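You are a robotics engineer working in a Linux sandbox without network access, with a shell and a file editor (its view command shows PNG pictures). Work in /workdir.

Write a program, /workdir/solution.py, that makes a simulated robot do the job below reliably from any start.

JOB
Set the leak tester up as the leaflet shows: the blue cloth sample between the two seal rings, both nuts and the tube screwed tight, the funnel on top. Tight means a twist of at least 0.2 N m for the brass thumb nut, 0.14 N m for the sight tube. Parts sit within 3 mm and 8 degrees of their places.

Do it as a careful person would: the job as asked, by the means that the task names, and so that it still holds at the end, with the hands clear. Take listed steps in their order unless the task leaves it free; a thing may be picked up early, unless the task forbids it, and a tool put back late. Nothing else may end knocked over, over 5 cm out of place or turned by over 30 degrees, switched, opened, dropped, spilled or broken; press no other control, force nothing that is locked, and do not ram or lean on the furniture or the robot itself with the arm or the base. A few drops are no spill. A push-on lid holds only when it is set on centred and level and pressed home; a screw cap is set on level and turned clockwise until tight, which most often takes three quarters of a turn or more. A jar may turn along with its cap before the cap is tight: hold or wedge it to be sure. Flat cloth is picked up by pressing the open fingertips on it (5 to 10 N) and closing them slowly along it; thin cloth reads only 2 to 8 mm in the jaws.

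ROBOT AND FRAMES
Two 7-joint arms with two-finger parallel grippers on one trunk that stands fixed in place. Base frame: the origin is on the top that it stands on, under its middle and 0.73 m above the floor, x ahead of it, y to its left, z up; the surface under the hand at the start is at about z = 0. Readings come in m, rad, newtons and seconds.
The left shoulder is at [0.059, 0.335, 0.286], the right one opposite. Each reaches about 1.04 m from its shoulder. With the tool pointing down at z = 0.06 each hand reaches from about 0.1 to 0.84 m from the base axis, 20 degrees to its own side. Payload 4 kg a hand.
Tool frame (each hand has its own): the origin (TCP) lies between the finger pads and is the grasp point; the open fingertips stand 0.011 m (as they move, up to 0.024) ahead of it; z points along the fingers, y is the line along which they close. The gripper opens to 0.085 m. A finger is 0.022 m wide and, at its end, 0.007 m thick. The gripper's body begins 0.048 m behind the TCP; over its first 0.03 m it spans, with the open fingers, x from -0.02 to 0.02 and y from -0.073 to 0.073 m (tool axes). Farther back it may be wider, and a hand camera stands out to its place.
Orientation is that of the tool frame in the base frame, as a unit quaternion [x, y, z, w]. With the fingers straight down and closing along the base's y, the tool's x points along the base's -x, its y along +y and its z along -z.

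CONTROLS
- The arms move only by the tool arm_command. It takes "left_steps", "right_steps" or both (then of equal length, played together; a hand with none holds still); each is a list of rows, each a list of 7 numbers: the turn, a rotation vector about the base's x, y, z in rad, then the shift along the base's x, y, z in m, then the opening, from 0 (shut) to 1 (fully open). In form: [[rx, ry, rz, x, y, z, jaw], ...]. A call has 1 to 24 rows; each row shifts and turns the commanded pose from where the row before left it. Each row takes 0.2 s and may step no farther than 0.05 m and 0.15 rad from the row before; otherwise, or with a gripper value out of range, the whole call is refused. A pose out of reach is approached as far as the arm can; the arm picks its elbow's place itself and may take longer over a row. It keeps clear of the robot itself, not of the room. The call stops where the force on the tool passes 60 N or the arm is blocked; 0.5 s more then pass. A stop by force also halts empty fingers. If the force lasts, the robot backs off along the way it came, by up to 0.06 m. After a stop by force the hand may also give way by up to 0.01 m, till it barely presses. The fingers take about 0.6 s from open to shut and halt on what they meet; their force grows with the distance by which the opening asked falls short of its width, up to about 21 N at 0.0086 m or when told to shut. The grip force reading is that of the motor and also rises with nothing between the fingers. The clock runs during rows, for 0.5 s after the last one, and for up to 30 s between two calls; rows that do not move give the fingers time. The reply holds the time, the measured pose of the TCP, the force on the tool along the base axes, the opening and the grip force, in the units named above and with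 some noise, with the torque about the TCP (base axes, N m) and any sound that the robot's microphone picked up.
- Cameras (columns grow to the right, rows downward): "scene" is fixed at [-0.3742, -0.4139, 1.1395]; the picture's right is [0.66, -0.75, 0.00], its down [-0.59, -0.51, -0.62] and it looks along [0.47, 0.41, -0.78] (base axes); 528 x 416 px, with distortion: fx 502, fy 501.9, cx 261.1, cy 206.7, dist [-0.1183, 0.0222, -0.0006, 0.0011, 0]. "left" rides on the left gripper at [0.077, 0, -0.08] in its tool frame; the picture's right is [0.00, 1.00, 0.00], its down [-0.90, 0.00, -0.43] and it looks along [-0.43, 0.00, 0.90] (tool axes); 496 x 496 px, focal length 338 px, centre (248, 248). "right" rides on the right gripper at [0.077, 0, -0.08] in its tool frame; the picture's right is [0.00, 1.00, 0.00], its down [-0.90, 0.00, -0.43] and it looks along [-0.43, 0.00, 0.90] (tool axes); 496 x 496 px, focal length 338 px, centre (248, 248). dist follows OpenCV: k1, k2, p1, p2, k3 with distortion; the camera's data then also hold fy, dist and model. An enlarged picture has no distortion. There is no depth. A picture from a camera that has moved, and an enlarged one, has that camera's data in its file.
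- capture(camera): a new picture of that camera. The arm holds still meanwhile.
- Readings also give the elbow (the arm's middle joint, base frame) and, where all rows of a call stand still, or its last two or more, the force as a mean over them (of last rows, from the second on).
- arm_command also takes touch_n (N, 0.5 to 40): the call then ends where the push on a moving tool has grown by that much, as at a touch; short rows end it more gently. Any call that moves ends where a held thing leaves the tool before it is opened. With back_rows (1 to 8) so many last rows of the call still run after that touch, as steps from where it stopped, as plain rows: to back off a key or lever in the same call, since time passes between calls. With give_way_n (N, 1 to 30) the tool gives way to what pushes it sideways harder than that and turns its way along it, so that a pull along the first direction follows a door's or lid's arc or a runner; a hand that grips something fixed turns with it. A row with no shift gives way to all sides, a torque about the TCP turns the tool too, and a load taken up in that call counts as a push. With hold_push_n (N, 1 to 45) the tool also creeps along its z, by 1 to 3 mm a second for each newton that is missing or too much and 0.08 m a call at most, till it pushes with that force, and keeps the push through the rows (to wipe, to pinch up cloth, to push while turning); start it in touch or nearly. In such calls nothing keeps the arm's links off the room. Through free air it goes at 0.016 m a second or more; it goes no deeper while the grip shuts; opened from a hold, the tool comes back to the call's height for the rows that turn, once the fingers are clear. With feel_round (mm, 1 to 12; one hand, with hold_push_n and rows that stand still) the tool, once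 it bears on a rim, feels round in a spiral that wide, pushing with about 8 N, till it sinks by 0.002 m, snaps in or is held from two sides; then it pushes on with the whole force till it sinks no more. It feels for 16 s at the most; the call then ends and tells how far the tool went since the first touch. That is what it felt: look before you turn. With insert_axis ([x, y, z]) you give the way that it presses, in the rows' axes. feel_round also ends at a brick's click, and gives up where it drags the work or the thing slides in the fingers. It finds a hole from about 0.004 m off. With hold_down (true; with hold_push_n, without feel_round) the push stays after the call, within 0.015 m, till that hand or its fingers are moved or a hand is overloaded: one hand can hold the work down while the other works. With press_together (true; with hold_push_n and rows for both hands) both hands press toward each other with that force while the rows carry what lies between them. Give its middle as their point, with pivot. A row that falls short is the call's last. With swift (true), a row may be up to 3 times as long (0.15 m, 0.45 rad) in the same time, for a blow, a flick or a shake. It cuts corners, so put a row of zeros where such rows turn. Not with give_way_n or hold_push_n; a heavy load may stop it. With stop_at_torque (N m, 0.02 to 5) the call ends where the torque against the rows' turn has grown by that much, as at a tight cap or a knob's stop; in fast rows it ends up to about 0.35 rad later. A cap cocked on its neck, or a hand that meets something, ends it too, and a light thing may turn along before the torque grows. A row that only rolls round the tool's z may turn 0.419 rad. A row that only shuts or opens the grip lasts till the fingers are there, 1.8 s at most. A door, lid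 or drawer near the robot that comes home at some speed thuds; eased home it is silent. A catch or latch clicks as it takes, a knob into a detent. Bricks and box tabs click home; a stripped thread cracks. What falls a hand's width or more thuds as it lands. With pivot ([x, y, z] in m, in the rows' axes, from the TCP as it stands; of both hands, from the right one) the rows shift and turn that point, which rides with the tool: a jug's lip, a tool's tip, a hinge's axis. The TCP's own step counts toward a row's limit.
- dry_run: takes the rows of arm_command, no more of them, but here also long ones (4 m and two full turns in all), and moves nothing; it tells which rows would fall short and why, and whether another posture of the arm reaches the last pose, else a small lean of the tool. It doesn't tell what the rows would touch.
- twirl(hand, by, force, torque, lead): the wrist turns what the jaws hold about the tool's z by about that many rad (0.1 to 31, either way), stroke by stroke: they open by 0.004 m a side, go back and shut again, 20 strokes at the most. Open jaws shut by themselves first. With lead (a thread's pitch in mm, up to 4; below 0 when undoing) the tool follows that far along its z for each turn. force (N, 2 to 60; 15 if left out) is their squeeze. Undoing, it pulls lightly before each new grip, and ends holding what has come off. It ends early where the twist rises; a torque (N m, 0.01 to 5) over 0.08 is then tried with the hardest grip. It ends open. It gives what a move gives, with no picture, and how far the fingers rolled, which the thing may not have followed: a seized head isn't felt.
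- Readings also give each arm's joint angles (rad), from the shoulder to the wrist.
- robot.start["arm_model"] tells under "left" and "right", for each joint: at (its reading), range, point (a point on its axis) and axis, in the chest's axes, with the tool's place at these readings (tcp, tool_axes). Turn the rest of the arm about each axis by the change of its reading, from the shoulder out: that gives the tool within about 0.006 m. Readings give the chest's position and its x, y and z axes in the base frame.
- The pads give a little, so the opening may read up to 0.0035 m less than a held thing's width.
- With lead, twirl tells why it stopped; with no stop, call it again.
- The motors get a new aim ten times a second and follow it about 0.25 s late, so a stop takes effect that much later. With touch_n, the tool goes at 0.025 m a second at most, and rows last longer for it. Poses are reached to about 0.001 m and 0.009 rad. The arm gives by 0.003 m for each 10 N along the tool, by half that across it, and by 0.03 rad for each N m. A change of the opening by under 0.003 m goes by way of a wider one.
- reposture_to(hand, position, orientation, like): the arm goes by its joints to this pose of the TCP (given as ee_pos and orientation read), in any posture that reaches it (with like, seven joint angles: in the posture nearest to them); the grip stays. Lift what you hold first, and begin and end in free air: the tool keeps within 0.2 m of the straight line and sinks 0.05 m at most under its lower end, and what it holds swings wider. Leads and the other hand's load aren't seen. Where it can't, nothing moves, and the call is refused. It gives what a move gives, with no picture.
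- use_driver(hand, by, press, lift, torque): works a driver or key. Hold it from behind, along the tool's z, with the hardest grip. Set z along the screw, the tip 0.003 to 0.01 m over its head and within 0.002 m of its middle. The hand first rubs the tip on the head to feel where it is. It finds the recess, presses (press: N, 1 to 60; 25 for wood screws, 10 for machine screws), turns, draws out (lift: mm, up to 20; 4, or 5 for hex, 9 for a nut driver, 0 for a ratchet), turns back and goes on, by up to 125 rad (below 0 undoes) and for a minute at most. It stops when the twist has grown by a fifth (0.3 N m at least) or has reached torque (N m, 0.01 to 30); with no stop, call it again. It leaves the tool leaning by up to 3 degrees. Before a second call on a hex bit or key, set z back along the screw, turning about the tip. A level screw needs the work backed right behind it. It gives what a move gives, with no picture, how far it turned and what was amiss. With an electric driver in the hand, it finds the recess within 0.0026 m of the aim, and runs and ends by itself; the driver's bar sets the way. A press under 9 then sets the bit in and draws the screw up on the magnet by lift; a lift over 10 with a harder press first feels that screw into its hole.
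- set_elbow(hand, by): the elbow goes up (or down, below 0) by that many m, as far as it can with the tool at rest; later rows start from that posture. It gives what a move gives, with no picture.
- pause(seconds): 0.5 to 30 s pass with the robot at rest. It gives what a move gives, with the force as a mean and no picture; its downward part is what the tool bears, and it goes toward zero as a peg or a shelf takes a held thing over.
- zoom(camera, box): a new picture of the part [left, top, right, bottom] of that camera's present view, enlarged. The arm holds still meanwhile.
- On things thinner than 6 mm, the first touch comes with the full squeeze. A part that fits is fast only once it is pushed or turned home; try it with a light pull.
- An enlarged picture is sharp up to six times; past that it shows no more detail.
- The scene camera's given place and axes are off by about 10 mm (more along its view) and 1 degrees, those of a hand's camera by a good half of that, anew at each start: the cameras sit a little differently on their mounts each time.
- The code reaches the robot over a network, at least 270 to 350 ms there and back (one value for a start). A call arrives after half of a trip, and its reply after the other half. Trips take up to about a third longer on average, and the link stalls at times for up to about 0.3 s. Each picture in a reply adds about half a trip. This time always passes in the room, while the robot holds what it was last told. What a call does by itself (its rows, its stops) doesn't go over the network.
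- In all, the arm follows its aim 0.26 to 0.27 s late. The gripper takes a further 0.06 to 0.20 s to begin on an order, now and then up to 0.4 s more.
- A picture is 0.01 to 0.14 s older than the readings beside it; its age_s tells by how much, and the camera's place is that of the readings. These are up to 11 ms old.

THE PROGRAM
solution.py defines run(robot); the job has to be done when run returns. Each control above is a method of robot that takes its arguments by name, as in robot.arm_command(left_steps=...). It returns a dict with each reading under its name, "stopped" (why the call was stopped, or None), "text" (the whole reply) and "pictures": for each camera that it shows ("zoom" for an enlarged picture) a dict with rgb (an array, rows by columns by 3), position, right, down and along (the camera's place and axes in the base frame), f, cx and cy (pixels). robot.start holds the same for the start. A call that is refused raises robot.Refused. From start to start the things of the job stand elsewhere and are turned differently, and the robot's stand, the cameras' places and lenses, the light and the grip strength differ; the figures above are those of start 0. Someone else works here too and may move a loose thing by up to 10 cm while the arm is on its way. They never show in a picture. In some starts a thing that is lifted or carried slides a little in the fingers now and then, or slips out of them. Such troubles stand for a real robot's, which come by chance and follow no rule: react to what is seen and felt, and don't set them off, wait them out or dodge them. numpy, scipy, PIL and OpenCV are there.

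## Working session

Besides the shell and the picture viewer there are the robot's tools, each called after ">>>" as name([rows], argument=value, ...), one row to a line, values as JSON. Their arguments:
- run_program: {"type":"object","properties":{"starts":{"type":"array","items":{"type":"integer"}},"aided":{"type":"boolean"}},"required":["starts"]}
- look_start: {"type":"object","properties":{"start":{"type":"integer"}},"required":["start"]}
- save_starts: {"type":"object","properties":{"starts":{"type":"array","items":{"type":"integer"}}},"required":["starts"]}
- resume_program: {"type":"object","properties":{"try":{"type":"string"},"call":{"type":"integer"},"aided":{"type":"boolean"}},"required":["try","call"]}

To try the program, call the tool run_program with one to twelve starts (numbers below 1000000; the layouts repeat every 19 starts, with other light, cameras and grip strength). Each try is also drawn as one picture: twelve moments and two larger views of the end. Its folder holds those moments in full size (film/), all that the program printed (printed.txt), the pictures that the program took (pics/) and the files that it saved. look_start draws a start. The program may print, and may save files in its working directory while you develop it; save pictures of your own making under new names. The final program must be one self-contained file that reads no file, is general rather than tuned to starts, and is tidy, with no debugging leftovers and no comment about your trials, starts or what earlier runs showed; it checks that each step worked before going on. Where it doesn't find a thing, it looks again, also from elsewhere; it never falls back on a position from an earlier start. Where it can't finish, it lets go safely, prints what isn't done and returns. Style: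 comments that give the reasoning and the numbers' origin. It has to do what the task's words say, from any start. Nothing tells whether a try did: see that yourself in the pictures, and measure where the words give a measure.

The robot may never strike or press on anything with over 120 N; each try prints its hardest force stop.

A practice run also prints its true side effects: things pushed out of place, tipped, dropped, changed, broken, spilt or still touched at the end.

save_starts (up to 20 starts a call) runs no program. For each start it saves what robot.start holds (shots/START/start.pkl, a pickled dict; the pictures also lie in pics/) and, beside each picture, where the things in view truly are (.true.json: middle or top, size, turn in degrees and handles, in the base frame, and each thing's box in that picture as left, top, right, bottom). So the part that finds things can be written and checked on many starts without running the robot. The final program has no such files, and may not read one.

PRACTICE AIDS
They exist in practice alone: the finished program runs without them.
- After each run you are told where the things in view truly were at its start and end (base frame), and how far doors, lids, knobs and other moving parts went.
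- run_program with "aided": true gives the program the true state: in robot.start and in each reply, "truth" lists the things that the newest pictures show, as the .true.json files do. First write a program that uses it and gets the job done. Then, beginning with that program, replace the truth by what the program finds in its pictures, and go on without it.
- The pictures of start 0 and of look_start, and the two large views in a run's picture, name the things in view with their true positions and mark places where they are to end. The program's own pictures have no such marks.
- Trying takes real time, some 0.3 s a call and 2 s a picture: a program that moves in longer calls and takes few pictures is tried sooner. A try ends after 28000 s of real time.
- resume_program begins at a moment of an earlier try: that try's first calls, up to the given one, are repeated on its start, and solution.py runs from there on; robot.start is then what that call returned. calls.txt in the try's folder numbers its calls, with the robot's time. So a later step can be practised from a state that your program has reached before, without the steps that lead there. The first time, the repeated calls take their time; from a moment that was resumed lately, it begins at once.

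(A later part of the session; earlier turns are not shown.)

>>> run_program(starts=[58,40,41,61,43,44,46,48,49,50,52,53])

```text
start 58: the program ran to its end; ended at 1249 s after 486 calls; force stops 0; side effects: none; picture: runs/014_start58/film.png
truly, at the start (base frame, m): tester base middle [0.172, 0.106, 0.049], turned 153.0 degrees; drip cup middle [0.373, -0.077, 0.013], turned 80.0 degrees; spacer post middle [0.445, -0.114, 0.02], turned 73.0 degrees; spacer post middle [0.363, 0.305, 0.02], turned 58.0 degrees; seal ring middle [0.254, -0.19, 0.019], turned -110.0 degrees; seal ring middle [0.205, -0.321, 0.019], turned -110.0 degrees; sample hoop middle [0.23, -0.255, 0.019], turned -110.0 degrees; socket plate middle [0.579, 0.369, 0.011], turned -173.0 degrees; funnel middle [0.283, -0.323, 0.034], turned -110.0 degrees; brass thumb nut middle [0.435, 0.21, 0.007], turned -99.0 degrees; brass thumb nut middle [0.421, 0.15, 0.007], turned -110.0 degrees; sight tube middle [0.324, -0.189, 0.078], turned 138.0 degrees; tester leaflet middle [0.611, 0.058, 0.133], turned -90.0 degrees; parts board middle [0.264, -0.268, 0.014], turned -110.0 degrees
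truly, at the end (base frame, m): tester base middle [0.172, 0.106, 0.049], turned 153.0 degrees; drip cup middle [0.172, 0.107, 0.028], turned -17.0 degrees; spacer post middle [0.118, 0.133, 0.035], turned -178.0 degrees; spacer post middle [0.226, 0.079, 0.035], turned -14.0 degrees; pinned plate middle [0.19, 0.179, 0.018], turned 165.0 degrees; seal ring middle [0.254, -0.19, 0.019], turned -110.0 degrees; seal ring middle [0.205, -0.321, 0.019], turned -110.0 degrees; sample hoop middle [0.23, -0.255, 0.019], turned -110.0 degrees; socket plate middle [0.579, 0.369, 0.011], turned -173.0 degrees; funnel middle [0.283, -0.323, 0.034], turned -110.0 degrees; brass thumb nut middle [0.435, 0.21, 0.007], turned -99.0 degrees; brass thumb nut middle [0.421, 0.15, 0.007], turned -110.0 degrees; sight tube middle [0.324, -0.189, 0.078], turned 138.0 degrees; parts board middle [0.264, -0.268, 0.014], turned -110.0 degrees
-0.1  0.2] 0.72 | tester [-0.5  0.5] 0.002 0.78 | press 15.3 [-0.4  0.   4.5] | seated [ 0.6 -0.5] 0.91 | 
695 spacer post right relay cost 5.5 lean -0.9  | found [ 3.1 -4.8  0. ] z 8.9 [0.84 0.55 0.  ] 0.7 | gap 17.9 [0.3 0.2 0.2] [-0.7 -0.5 -0.1] | hold [ 0.1 -0.5 -0.3] 0.75 | press 0.2 [-0.2  0.4  5. ] | 
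782 spacer post right  cost 0.1 lean 0.0  | found [0.1 0.  0. ] z 0.0 [-0. -0.  1.] 0.65 | gap 18.2 [0.2 0.  0.3] [0.2 0.  1. ] | hold [-0.1 -0.3  0.1] 0.74 | tester [0.4 0.1] 0.004 0.85 | press 15.0 [-0.4 -0.3  3.1] | seated [-0.3  0.5] 0.93 | 
876 pinned plate right  cost 1.4 lean 0.0  | found [0.1 0.3 0. ] z 0.0 [0. 0. 1.] 0.87 | gap 55.8 [-0.2  0.3 -0.2] [-0.6  0.4  0.6] | tester [ 0.  -0.4] -0.004 0.7 | STOP stopped in row 7 (right hand): the held thing left the tool; the commanded pose is now the measured  | pinned plate: the fingers are empty
find pinned plate [] | find pinned plate [] | find pinned plate [] | Stopped: the pinned plate is nowhere to be seen
Not done: fit the pinned plate, fit the seal ring, fit the sample hoop, fit the seal ring, fit the socket plate, fit the thumb nut, fit the thumb nut, fit the sight tube, fit the funnel, tighten the thumb nut, tighten the thumb nut, tighten the sight tube

                                                                                                                                                                                                                                                                                                                                                                                                                                                                                                                                                                                                                                                                                                                                                                                                                                fitted 3 tight 0 300 right hand finds no way to [0.17 0.11 0.15]; 310 right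 hand finds no way to [0.17 0.11 0.15]; 320 right hand finds no way to [ 0.32 -0.    0.07]; 331 right hand finds no way to [0.17 0.11 0.15]; 343 right hand finds no way to [ 0.32 -0.03  0.07]; 353 right hand finds no way to [0.17 0.11 0.15]; 363 right hand finds no way to [0.35 0.05 0.07]; 374 right hand finds no way to [0.17 0.11 0.15]; 543 fingers are empty; 931 fingers are empty

start 40: the simulator could not run this start; take another

start 41: the program ran to its end; ended at 1990 s after 573 calls; force stops 0; side effects: none; picture: runs/014_start41/film.png
truly, at the start (base frame, m): tester base middle [0.255, 0.097, 0.049], turned -82.0 degrees; drip cup middle [0.21, 0.278, 0.013], turned -85.0 degrees; spacer post middle [0.355, 0.254, 0.02], turned 114.0 degrees; pinned plate middle [0.106, 0.518, 0.011], turned 36.0 degrees; seal ring middle [0.178, -0.139, 0.019], turned -60.0 degrees; seal ring middle [0.247, -0.261, 0.019], turned -60.0 degrees; socket plate middle [0.433, 0.483, 0.011], turned 176.0 degrees; funnel middle [0.299, -0.202, 0.034], turned -60.0 degrees; brass thumb nut middle [0.347, 0.303, 0.007], turned -62.0 degrees; brass thumb nut middle [0.376, 0.358, 0.007], turned 83.0 degrees; sight tube middle [0.218, -0.084, 0.078], turned 169.0 degrees; tester leaflet middle [0.516, 0.042, 0.133], turned -87.0 degrees; parts board middle [0.244, -0.182, 0.014], turned -60.0 degrees
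truly, at the end (base frame, m): tester base middle [0.255, 0.097, 0.049], turned -82.0 degrees; drip cup middle [0.255, 0.096, 0.028], turned -92.0 degrees; spacer post middle [0.247, 0.156, 0.035], turned -157.0 degrees; spacer post middle [0.263, 0.037, 0.035], turned 106.0 degrees; pinned plate middle [0.255, 0.097, 0.066], turned -83.0 degrees; sample hoop middle [0.255, 0.097, 0.071], turned -97.0 degrees; socket plate middle [0.255, 0.096, 0.089], turned 98.0 degrees; funnel middle [0.255, 0.096, 0.234], turned -61.0 degrees; brass thumb nut middle [0.247, 0.156, 0.095], turned 172.0 degrees; brass thumb nut middle [0.263, 0.037, 0.095], turned 4.0 degrees; sight tube middle [0.255, 0.096, 0.158], turned 157.0 degrees
44 | gap 26.9 [ 0.2 -0.1 -0.1] [-0.5 -0.4  0.2] | hold [-0.4 -0.1 -0.2] 0.43 | tester [-0.3  0.2] 0.002 0.69 | press 93.5 [-0.1  1.7  3.4] | twirl 91.6/90.9  16.8 6 | twirl 89.4/88.5  15.5 6 | twirl 89.5/87.8  4.2 3 | seated [ 0.9 -0.6] 0.79 | 
1265 thumb nut left  cost 0.3 lean 0.0  | found [0.  0.8 0. ] z 0.0 [ 0. -0.  1.] 0.45 | gap 26.6 [-0.3 -0.7  0.6] [ 0.  -0.3  0.9] | hold [-0.3  0.  -0.4] 0.53 | tester [-0.2 -0.3] -0.003 0.8 | press 93.4 [-2.9  2.2  4.2] | twirl 92.1/90.9  17.1 6 | twirl 90.6/88.4  15.7 6 | twirl 90.0/87.3 the twist at the wrist rose to the torque asked for 6.5 5 | seated [1.1 0.2] 0.75 | 
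1550 tighten left | found [-0.6  1.2  0. ] z 87.8 [-0. -0.  1.] 0.43 | twirl 89.1/87.0 the twist at the wrist rose to the torque asked for 5.0 7 | seated [ 1.2 -1.3] 0.82 | 
1645 tighten left | found [-0.8  0.2  0. ] z 87.3 [-0.  0.  1.] 0.47 | twirl 86.7/87.3 the twist at the wrist rose to the torque asked for 0.2 2 | seated [0.4 0. ] 0.77 | 
1707 sight tube left  cost 0.0 lean 0.0  | found [0.4 0.4 0. ] z 8.0 [ 0. -0.  1.] 0.73 | gap 30.0 [-0.3  0.6  0. ] [ 0.  -0.5  0.8] | hold [-0.5 -0.4  0. ] 0.72 | tester [ 0.2 -0. ] 0.000 0.62 | press 98.7 [0.5 1.8 2.9] | press 93.7 [-2.7  1.7  3.6] | twirl 88.6/88.5  15.9 6 | twirl 87.9/87.7 the twist at the wrist rose to the torque asked for 2.6 3 | seated [-0.  -0.4] 0.77 | 
1856 funnel left  cost 0.0 lean 0.0  | found [0.1 0.9 0. ] z 12.0 [ 0. -0.  1.] 0.84 | gap 56.0 [-0.5  0.2 -0.7] [-0.4  0.3  0. ] | tester [-0.1  0.3] -0.006 0.67 | hold [ 0.5  0.1 -0.4] 0.71 | press 212.3 [-0.6 -0.2  2.5] | seated [0.4 0.4] 0.97 | tester [-0.1 -0.2] 0.001 0.66 | The leak tester is set up.

                                                                                                                                                                                                                                                                                                                                                                                                                                                                                                                                                                                                                                                                                                                                                                                                                                fitted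 12 tight 3 889 fingers are empty

start 61: the program ran to its end; ended at 1994 s after 550 calls; force stops 0; side effects: none; picture: runs/014_start61/film.png
truly, at the start (base frame, m): tester base middle [0.37, 0.226, 0.049], turned 98.0 degrees; drip cup middle [0.399, 0.037, 0.013], turned 137.0 degrees; spacer post middle [0.571, 0.473, 0.02], turned -133.0 degrees; spacer post middle [0.173, 0.269, 0.02], turned 99.0 degrees; pinned plate middle [0.158, 0.437, 0.011], turned 75.0 degrees; seal ring middle [0.332, -0.082, 0.019], turned -92.0 degrees; seal ring middle [0.328, -0.222, 0.019], turned -92.0 degrees; sample hoop middle [0.33, -0.152, 0.019], turned -92.0 degrees; socket plate middle [0.384, 0.482, 0.011], turned 62.0 degrees; funnel middle [0.444, -0.278, 0.019], turned -127.0 degrees; brass thumb nut middle [0.484, 0.166, 0.007], turned -75.0 degrees; brass thumb nut middle [0.479, 0.257, 0.007], turned -105.0 degrees; sight tube middle [0.405, -0.109, 0.078], turned -92.0 degrees; tester leaflet middle [0.62, 0.14, 0.133], turned -92.0 degrees; parts board middle [0.366, -0.153, 0.014], turned -92.0 degrees
truly, at the end (base frame, m): tester base middle [0.37, 0.226, 0.049], turned 99.0 degrees; drip cup middle [0.37, 0.226, 0.028], turned 145.0 degrees; spacer post middle [0.379, 0.167, 0.035], turned 175.0 degrees; spacer post middle [0.362, 0.286, 0.035], turned 64.0 degrees; pinned plate middle [0.37, 0.227, 0.066], turned -82.0 degrees; sample hoop middle [0.37, 0.228, 0.071], turned -54.0 degrees; socket plate middle [0.37, 0.225, 0.089], turned -82.0 degrees; funnel middle [0.371, 0.225, 0.234], turned -22.0 degrees; brass thumb nut middle [0.361, 0.286, 0.095], turned -145.0 degrees; brass thumb nut middle [0.379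, 0.167, 0.095], turned 140.0 degrees; sight tube middle [0.37, 0.225, 0.158], turned -65.0 degrees
.6] | twirl 92.0/91.0  16.4 6 | twirl 90.2/88.5  15.7 6 | twirl 89.5/87.8  4.3 3 | seated [ 1.1 -0.2] 0.8 | 
1233 thumb nut left  cost 0.1 lean 0.0  | found [0.4 0.3 0. ] z 0.0 [ 0. -0.  1.] 0.4 | gap 26.7 [0.4 0.  0.3] [ 0.1 -0.6 -0.3] | hold [-1.   0.1 -0.1] 0.51 | tester [-0.2 -0.8] 0.001 0.73 | press 93.4 [-1.   1.1  2.6] | twirl 91.8/91.0  16.2 6 | twirl 90.2/89.0  12.7 5 | twirl 88.1/87.4 the twist at the wrist rose to the torque asked for 9.7 6 | seated [0. 1.] 0.83 | 
1494 tighten left | found [-1.2  1.1  0. ] z 87.8 [-0. -0.  1.] 0.43 | twirl 87.0/87.4 the twist at the wrist rose to the torque asked for 2.7 3 | seated [ 1.1 -0.3] 0.8 | 
1561 tighten left | found [-0.3 -0.3  0. ] z 87.4 [-0.  0.  1.] 0.47 | twirl 87.9/87.4 the twist at the wrist rose to the torque asked for 0.0 2 | seated [0.1 0.4] 0.79 | 
1616 sight tube left  cost 0.0 lean 0.0  | found [ 0.2 -0.2  0. ] z 8.0 [ 0. -0.  1.] 0.82 | gap 29.0 [-0.5 -0.2  0.4] [ 0.1 -0.2  0.3] | hold [-0.2  0.1  0. ] 0.74 | tester [-0.8 -0.3] -0.004 0.67 | press 93.9 [0.9 2.6 3.7] | twirl 89.5/88.3  16.6 6 | twirl 89.4/87.7 the twist at the wrist rose to the torque asked for 2.1 3 | seated [0.3 0.7] 0.85 | 
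1775 funnel right relay cost 4.1 lean -0.5  | found [0.4 1.1 0. ] z 9.5 [ 0.78 -0.44  0.45] 0.76 | gap 54.5 [-0.4 -0.5 -0.3] [ 0.7 -0.4  0.3] | hold [ 1.1 -0.1 -0.5] 0.86 | press 0.3 [-0.4 -0.3  4.9] | 
1854 funnel left  cost 0.3 lean 0.0  | found [-0.2  0.4  0. ] z 0.0 [-0.  0.  1.] 0.9 | gap 56.0 [-0.7 -0.4  0.6] [-0.8 -0.4  0.3] | tester [0.  0.1] -0.002 0.78 | hold [0.2 0.2 0.4] 0.8 | press 212.0 [0.1 0.6 5.7] | seated [ 0.6 -0.6] 0.97 | tester [0. 0.] 0.006 0.7 | The leak tester is set up.

                                                                                                                                                                                                                                                                                                                                                                                                                                                                                                                                                                                                                                                                                                                                                                                                                                fitted 12 tight 3

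start 43: the program ran to its end; ended at 1924 s after 516 calls; force stops 0; side effects: none; picture: runs/014_start43/film.png
truly, at the start (base frame, m): tester base middle [0.243, 0.128, 0.049], turned -81.0 degrees; drip cup middle [0.447, -0.099, 0.013], turned -99.0 degrees; spacer post middle [0.195, 0.309, 0.02], turned -174.0 degrees; pinned plate middle [0.335, 0.358, 0.011], turned -97.0 degrees; seal ring middle [0.284, -0.1, 0.019], turned -107.0 degrees; seal ring middle [0.243, -0.234, 0.019], turned -107.0 degrees; sample hoop middle [0.263, -0.167, 0.019], turned -107.0 degrees; socket plate middle [0.465, 0.374, 0.011], turned 41.0 degrees; funnel middle [0.308, -0.283, 0.03], turned -59.0 degrees; brass thumb nut middle [0.462, 0.14, 0.007], turned 60.0 degrees; brass thumb nut middle [0.478, 0.243, 0.007], turned -175.0 degrees; sight tube middle [0.383, -0.004, 0.015], turned 163.0 degrees; tester leaflet middle [0.619, 0.03, 0.133], turned -90.0 degrees; parts board middle [0.298, -0.178, 0.014], turned -107.0 degrees
truly, at the end (base frame, m): tester base middle [0.243, 0.128, 0.049], turned -81.0 degrees; drip cup middle [0.242, 0.128, 0.028], turned -104.0 degrees; spacer post middle [0.252, 0.069, 0.035], turned -165.0 degrees; pinned plate middle [0.243, 0.128, 0.066], turned 99.0 degrees; sample hoop middle [0.242, 0.128, 0.071], turned -114.0 degrees; socket plate middle [0.243, 0.128, 0.089], turned -81.0 degrees; funnel middle [0.243, 0.128, 0.234], turned -36.0 degrees; brass thumb nut middle [0.252, 0.069, 0.095], turned -1.0 degrees; brass thumb nut middle [0.234, 0.188, 0.094], turned 112.0 degrees; sight tube middle [0.243, 0.128, 0.158], turned 119.0 degrees
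 
1185 thumb nut right  cost 0.8 lean 0.0  | found [0.4 0.5 0. ] z 0.0 [ 0. -0.  1.] 0.47 | gap 26.7 [ 0.1 -0.2  0.2] [0.1 0.3 0.4] | hold [-0.6  0.3 -0.1] 0.44 | tester [-1.1 -0.3] -0.004 0.78 | press 93.9 [-0.8 -2.4  4.1] | twirl 91.6/91.1  15.9 6 | twirl 89.3/89.0  13.1 5 | twirl 88.2/87.4 the twist at the wrist rose to the torque asked for 10.0 6 | seated [0.7 0.6] 0.79 | 
1464 tighten right | found [1.  0.8 0. ] z 87.8 [-0.  0.  1.] 0.48 | twirl 87.9/87.5 the twist at the wrist rose to the torque asked for 1.7 3 | seated [-0.3  0.5] 0.8 | 
1521 tighten right | found [-0.3 -0.8  0. ] z 87.4 [0. 0. 1.] 0.45 | twirl 86.5/87.3 the twist at the wrist rose to the torque asked for 0.5 2 | seated [0.5 0.2] 0.83 | 
1565 sight tube right relay cost 4.7 lean -0.9  | found [ 0.3 -0.2  0. ] z 15.0 [0.29 0.96 0.  ] 0.64 | gap 28.6 [-0.1 -0.2  0.2] [-0.5 -0.8 -0.6] | hold [-0.2  0.3 -0.2] 0.56 | press 0.5 [-1.  -0.4  4.3] | 
1624 sight tube right  cost 0.0 lean 0.0  | found [0.4 0.5 0. ] z 0.0 [ 0. -0.  1.] 0.71 | gap 29.1 [-0.4 -0.  -0.3] [0.  0.4 0.7] | hold [-0.9  0.1  0.1] 0.73 | tester [0.3 0. ] -0.001 0.63 | press 93.8 [-0.8  1.5  4.2] | twirl 90.6/88.5  15.9 6 | twirl 89.9/87.8 the twist at the wrist rose to the torque asked for 2.5 3 | seated [-0.1  0.3] 0.89 | 
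1793 funnel left  cost 0.3 lean 0.0  | found [0. 0. 0.] z 8.0 [ 0. -0.  1.] 0.89 | gap 53.7 [-0.3  0.3  0.5] [-0.1  0.   0.4] | tester [-0.1 -0.4] 0.004 0.75 | hold [0.4 0.3 0.1] 0.76 | press 211.6 [-1.1  0.6  4.5] | seated [ 0.5 -0.2] 0.96 | tester [-0.   0.2] -0.004 0.81 | The leak tester is set up.

                                                                                                                                                                                                                                                                                                                                                                                                                                                                                                                                                                                                                                                                                                                                                                                                                                fitted 12 tight 3 341 right hand finds no way to [0.25 0.07 0.16]; 432 right hand finds no way to [0.23 0.19 0.16]

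start 44: the simulator could not run this start; take another

start 46: the program ran to its end; ended at 1974 s after 551 calls; force stops 0; side effects: none; picture: runs/014_start46/film.png
truly, at the start (base frame, m): tester base middle [0.227, 0.062, 0.049], turned 16.0 degrees; drip cup middle [0.137, 0.209, 0.013], turned 97.0 degrees; spacer post middle [0.051, 0.253, 0.02], turned 106.0 degrees; spacer post middle [0.373, 0.217, 0.02], turned 15.0 degrees; pinned plate middle [0.294, 0.332, 0.011], turned -81.0 degrees; seal ring middle [0.211, -0.149, 0.019], turned -103.0 degrees; seal ring middle [0.179, -0.285, 0.019], turned -103.0 degrees; sample hoop middle [0.195, -0.217, 0.019], turned -103.0 degrees; socket plate middle [0.439, 0.469, 0.011], turned -114.0 degrees; funnel middle [0.257, -0.278, 0.034], turned -103.0 degrees; brass thumb nut middle [0.383, 0.061, 0.007], turned -157.0 degrees; brass thumb nut middle [0.305, 0.188, 0.007], turned -114.0 degrees; sight tube middle [0.299, -0.151, 0.078], turned -97.0 degrees; tester leaflet middle [0.519, 0.03, 0.133], turned -90.0 degrees; parts board middle [0.231, -0.226, 0.014], turned -103.0 degrees
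truly, at the end (base frame, m): tester base middle [0.227, 0.062, 0.049], turned 16.0 degrees; drip cup middle [0.227, 0.061, 0.028], turned 84.0 degrees; pinned plate middle [0.227, 0.062, 0.066], turned -164.0 degrees; seal ring middle [0.227, 0.061, 0.066], turned -117.0 degrees; sample hoop middle [0.227, 0.061, 0.071], turned -103.0 degrees; socket plate middle [0.227, 0.062, 0.089], turned -164.0 degrees; funnel middle [0.226, 0.061, 0.234], turned -87.0 degrees; brass thumb nut middle [0.169, 0.045, 0.095], turned 126.0 degrees; brass thumb nut middle [0.284, 0.078, 0.095], turned -180.0 degrees; sight tube middle [0.227, 0.062, 0.158], turned -91.0 degrees; parts board middle [0.231, -0.225, 0.014], turned -103.0 degrees
0  | found [ 0.3 -0.1  0. ] z 0.0 [ 0. -0.  1.] 0.42 | gap 27.1 [ 0.7 -0.3  0.1] [0.2 0.3 0.8] | hold [-0.5 -0.1 -0.4] 0.45 | tester [-0.3 -0. ] -0.002 0.81 | press 93.5 [0.6 1.6 3.6] | twirl 91.3/90.8  17.5 6 | twirl 89.6/88.8  12.6 5 | twirl 89.2/87.8  6.4 4 | seated [0.4 0.2] 0.8 | 
1322 thumb nut left  cost 0.3 lean 0.0  | found [ 0.3 -0.1  0. ] z 0.0 [ 0. -0.  1.] 0.44 | gap 26.5 [ 0.3 -0.  -0.2] [ 0.3  0.3 -0.5] | hold [ 0.2 -0.  -0.4] 0.51 | tester [-0.2 -0.2] 0.000 0.82 | press 93.5 [-1.   2.2  5.5] | twirl 92.7/90.9  16.9 6 | twirl 90.0/88.4  15.7 6 | twirl 89.0/87.5 the twist at the wrist rose to the torque asked for 5.8 4 | seated [0.4 0.5] 0.77 | 
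1561 tighten left | found [-0.3  0.4  0. ] z 87.8 [-0.  0.  1.] 0.46 | twirl 88.6/87.3 the twist at the wrist rose to the torque asked for 3.1 3 | seated [ 0.6 -0.2] 0.75 | 
1632 tighten left | found [-0.2  0.   0. ] z 87.5 [-0.  0.  1.] 0.44 | twirl 87.7/87.4 the twist at the wrist rose to the torque asked for 0.0 2 | seated [ 0.1 -0.2] 0.8 | 
1679 sight tube left  cost 0.0 lean 0.0  | found [ 0.6  0.3 -1.3] z 6.7 [-0. -0.  1.] 0.79 | gap 29.8 [ 0.   1.1 -0.8] [0.1 0.4 0. ] | hold [-0.2 -0.6  0.1] 0.65 | tester [0.1 0.6] -0.002 0.65 | press 92.6 [-3.   1.1  6.5] | twirl 87.9/88.3  16.8 6 | twirl 87.4/87.7 the twist at the wrist rose to the torque asked for 1.7 3 | seated [-0.3 -0.2] 0.89 | 
1838 funnel left  cost 0.0 lean 0.0  | found [ 0.4 -0.1  0. ] z 12.0 [ 0. -0.  1.] 0.87 | gap 55.9 [-0.2  1.1 -0.4] [-1.1  0.1 -0.3] | tester [0.1 0.1] 0.000 0.72 | hold [ 0.2 -0.  -0.2] 0.72 | press 212.1 [-0.3  0.5  2.3] | seated [-0.6 -0.2] 0.97 | tester [-0.1 -0. ] -0.002 0.75 | The leak tester is set up.

                                                                                                                                                                                                                                                                                                                                                                                                                                                                                                                                                                                                                                                                                                                                                                                                                                fitted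 12 tight 3

start 48: the program ran to its end; ended at 2122 s after 572 calls; force stops 0; side effects: none; picture: runs/014_start48/film.png
truly, at the start (base frame, m): tester base middle [0.349, 0.223, 0.049], turned 76.0 degrees; drip cup middle [0.474, 0.18, 0.013], turned -71.0 degrees; spacer post middle [0.447, 0.505, 0.02], turned 54.0 degrees; spacer post middle [0.205, 0.181, 0.02], turned -153.0 degrees; pinned plate middle [0.179, 0.473, 0.011], turned 44.0 degrees; seal ring middle [0.233, -0.046, 0.019], turned -85.0 degrees; seal ring middle [0.246, -0.185, 0.019], turned -85.0 degrees; sample hoop middle [0.239, -0.116, 0.019], turned -85.0 degrees; funnel middle [0.315, -0.187, 0.031], turned -161.0 degrees; brass thumb nut middle [0.375, 0.479, 0.007], turned -166.0 degrees; brass thumb nut middle [0.494, 0.486, 0.007], turned -17.0 degrees; sight tube middle [0.233, 0.078, 0.015], turned -173.0 degrees; tester leaflet middle [0.619, 0.23, 0.133], turned -90.0 degrees; parts board middle [0.275, -0.112, 0.014], turned -85.0 degrees
truly, at the end (base frame, m): tester base middle [0.349, 0.223, 0.049], turned 76.0 degrees; drip cup middle [0.35, 0.223, 0.028], turned -114.0 degrees; spacer post middle [0.335, 0.165, 0.035], turned -21.0 degrees; pinned plate middle [0.349, 0.223, 0.066], turned -104.0 degrees; sample hoop middle [0.349, 0.224, 0.071], turned -54.0 degrees; socket plate middle [0.349, 0.223, 0.089], turned -104.0 degrees; funnel middle [0.348, 0.224, 0.234], turned -116.0 degrees; brass thumb nut middle [0.335, 0.165, 0.095], turned 13.0 degrees; brass thumb nut middle [0.364, 0.281, 0.095], turned -86.0 degrees; sight tube middle [0.349, 0.223, 0.158], turned 161.0 degrees
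rl 90.7/88.5  15.7 6 | twirl 90.8/87.8  4.5 3 | seated [ 0.7 -0.5] 0.79 | 
1323 thumb nut left  cost 0.1 lean 0.0  | found [-0.6 -0.1  0. ] z 0.0 [ 0. -0.  1.] 0.46 | gap 27.0 [ 0.7  0.7 -0.6] [ 0.2  0.  -0.2] | hold [-0.5 -0.4 -0.1] 0.46 | tester [-0.5 -0.5] 0.002 0.82 | press 93.8 [-1.2 -2.7  5.1] | twirl 90.9/90.8  17.5 6 | twirl 88.7/88.3  15.7 6 | twirl 88.1/87.5 the twist at the wrist rose to the torque asked for 5.2 4 | seated [0.8 0.5] 0.78 | 
1599 tighten left | found [-1.   0.5  0. ] z 87.8 [-0.  0.  1.] 0.37 | twirl 88.2/87.2 the twist at the wrist rose to the torque asked for 3.8 5 | seated [ 1.4 -0. ] 0.81 | 
1671 tighten left | found [-0.6 -0.4  0. ] z 87.5 [-0.  0.  1.] 0.46 | twirl 87.7/87.3 the twist at the wrist rose to the torque asked for 1.0 4 | seated [-0.6  0.1] 0.78 | 
1732 sight tube right relay cost 6.2 lean -0.9  | found [ 0.4 -0.9  0. ] z 15.0 [-0.13  0.99  0.  ] 0.52 | gap 29.5 [-0.5  0.   0.1] [ 0.1 -0.2 -0.3] | hold [-0.5  0.2 -0.3] 0.6 | press -1.2 [-0.5 -0.6  4.5] | 
1821 sight tube right  cost 0.0 lean 0.0  | found [0.1 0.7 0. ] z 0.0 [-0. -0.  1.] 0.75 | gap 29.8 [ 0.5  0.1 -0.2] [0.2 0.1 0. ] | hold [-0.  -0.1  0. ] 0.64 | tester [0.7 0.1] 0.005 0.68 | press 93.7 [-0.9 -3.5  4.4] | twirl 90.1/88.6  15.7 6 | twirl 90.0/87.6 the twist at the wrist rose to the torque asked for 3.0 4 | seated [-0.5  0.2] 0.86 | 
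1981 funnel left  cost 0.3 lean 0.0  | found [-0.6  3.2  1.5] z 9.5 [-0.01 -0.09  1.  ] 0.86 | gap 54.5 [-0.  -0.1 -0.3] [-0.5 -0.5 -0.8] | tester [0.4 0. ] -0.000 0.74 | hold [-0.  -0.4 -0. ] 0.79 | press 212.7 [0.1 0.3 3.2] | seated [-0.9  0.5] 0.96 | tester [-0.1 -0. ] -0.004 0.75 | The leak tester is set up.

                                                                                                                                                                                                                                                                                                                                                                                                                                                                                                                                                                                                                                                                                                                                                                                                                                fitted 12 tight 3

start 49: the simulator could not run this start; take another

start 50: the simulator could not run this start; take another

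start 52: the program ran to its end; ended at 2040 s after 581 calls; force stops 0; side effects: none; picture: runs/014_start52/film.png
truly, at the start (base frame, m): tester base middle [0.342, 0.017, 0.049], turned 78.0 degrees; drip cup middle [0.193, 0.199, 0.013], turned -132.0 degrees; spacer post middle [0.548, 0.354, 0.02], turned -56.0 degrees; spacer post middle [0.605, 0.304, 0.02], turned 20.0 degrees; pinned plate middle [0.221, 0.363, 0.011], turned 82.0 degrees; seal ring middle [0.391, -0.157, 0.019], turned -115.0 degrees; seal ring middle [0.332, -0.284, 0.019], turned -115.0 degrees; sample hoop middle [0.362, -0.22, 0.019], turned -115.0 degrees; socket plate middle [0.446, 0.405, 0.011], turned -79.0 degrees; funnel middle [0.41, -0.292, 0.034], turned -115.0 degrees; brass thumb nut middle [0.376, 0.183, 0.007], turned 63.0 degrees; brass thumb nut middle [0.467, 0.272, 0.007], turned -21.0 degrees; sight tube middle [0.453, -0.185, 0.078], turned -91.0 degrees; tester leaflet middle [0.621, 0.054, 0.133], turned -90.0 degrees; parts board middle [0.395, -0.236, 0.014], turned -115.0 degrees
truly, at the end (base frame, m): tester base middle [0.342, 0.017, 0.049], turned 78.0 degrees; drip cup middle [0.342, 0.017, 0.028], turned -159.0 degrees; spacer post middle [0.354, 0.076, 0.035], turned -83.0 degrees; pinned plate middle [0.342, 0.018, 0.066], turned 78.0 degrees; seal ring middle [0.343, 0.019, 0.066], turned -50.0 degrees; sample hoop middle [0.342, 0.018, 0.071], turned -112.0 degrees; socket plate middle [0.342, 0.018, 0.089], turned -101.0 degrees; funnel middle [0.342, 0.018, 0.234], turned -66.0 degrees; brass thumb nut middle [0.33, -0.042, 0.095], turned -9.0 degrees; brass thumb nut middle [0.354, 0.076, 0.094], turned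 170.0 degrees; sight tube middle [0.342, 0.018, 0.158], turned -68.0 degrees
 ] z 0.0 [ 0. -0.  1.] 0.39 | gap 27.1 [-0.3  0.4  0. ] [ 0.6 -0.2  0.6] | hold [ 0.7 -0.1 -0.2] 0.44 | tester [ 0.8 -0.3] -0.001 0.65 | press 93.6 [-1.7 -0.4  3.8] | twirl 91.5/91.0  16.2 6 | twirl 90.5/89.0  12.6 5 | twirl 90.0/87.8  7.6 4 | seated [ 1.3 -0.7] 0.79 | 
1376 thumb nut left  cost 0.0 lean 0.0  | found [-0.4 -0.1  0. ] z 0.0 [ 0. -0.  1.] 0.38 | gap 27.0 [ 0.1 -0.1  0.3] [ 0.2 -1.1  0. ] | hold [-0.8 -0.1 -0.1] 0.44 | tester [-1.4 -0.1] -0.007 0.62 | press 93.2 [-1.3  1.   3.4] | twirl 92.2/91.0  16.1 6 | twirl 91.0/88.5  15.7 6 | twirl 90.2/87.4 the twist at the wrist rose to the torque asked for 7.1 6 | seated [ 1.2 -0. ] 0.85 | 
1646 tighten left | found [0.7 0.4 0. ] z 87.8 [ 0. -0.  1.] 0.41 | twirl 87.8/87.4 the twist at the wrist rose to the torque asked for 2.3 3 | seated [0.9 0.2] 0.8 | 
1694 tighten left | found [-0.6  0.1  0. ] z 87.4 [-0. -0.  1.] 0.43 | twirl 87.6/87.4 the twist at the wrist rose to the torque asked for 0.4 2 | seated [0.2 0.1] 0.79 | 
1752 sight tube left  cost 0.0 lean 0.0  | found [-0.  -0.2  0. ] z 8.0 [ 0. -0.  1.] 0.76 | gap 30.1 [-0.2 -0.3 -0.1] [-0.2  0.2  0.2] | hold [-0.   0.3  0. ] 0.68 | tester [0.7 0.3] 0.004 0.59 | press 93.5 [1.3 1.2 2.8] | twirl 88.8/88.3  16.6 6 | twirl 88.9/87.7 the twist at the wrist rose to the torque asked for 2.0 3 | seated [0.  0.3] 0.86 | 
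1900 funnel right  cost 0.3 lean 0.0  | found [ 0.2 -0.3  0. ] z 12.0 [ 0. -0.  1.] 0.85 | gap 55.4 [-0.3 -0.6  0.4] [-0.8 -0.3  0. ] | tester [-0.2  0.1] 0.001 0.69 | hold [-0.1 -0.1  0.1] 0.72 | press 211.6 [-0.5  0.4  3.3] | seated [-0.3 -0.3] 0.94 | tester [ 0.3 -0.1] 0.001 0.72 | The leak tester is set up.

                                                                                                                                                                                                                                                                                                                                                                                                                                                                                                                                                                                                                                                                                                                                                                                                                                fitted 12 tight 3 581 fingers are empty

start 53: the simulator could not run this start; take another
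```

```bash
cd /workdir && wc -l src/* && ls
```

```text
  191 src/a_geom.py
   99 src/b_parts.py
  190 src/c_vision.py
  232 src/d_find.py
  191 src/e_arm.py
  195 src/f_plan.py
  563 src/g_job.py
 1661 total
build.py
dev
mk.sh
old
pics
pr.sh
runs
sheet.py
shots
solution.py
src
start0
tab.py
v
```

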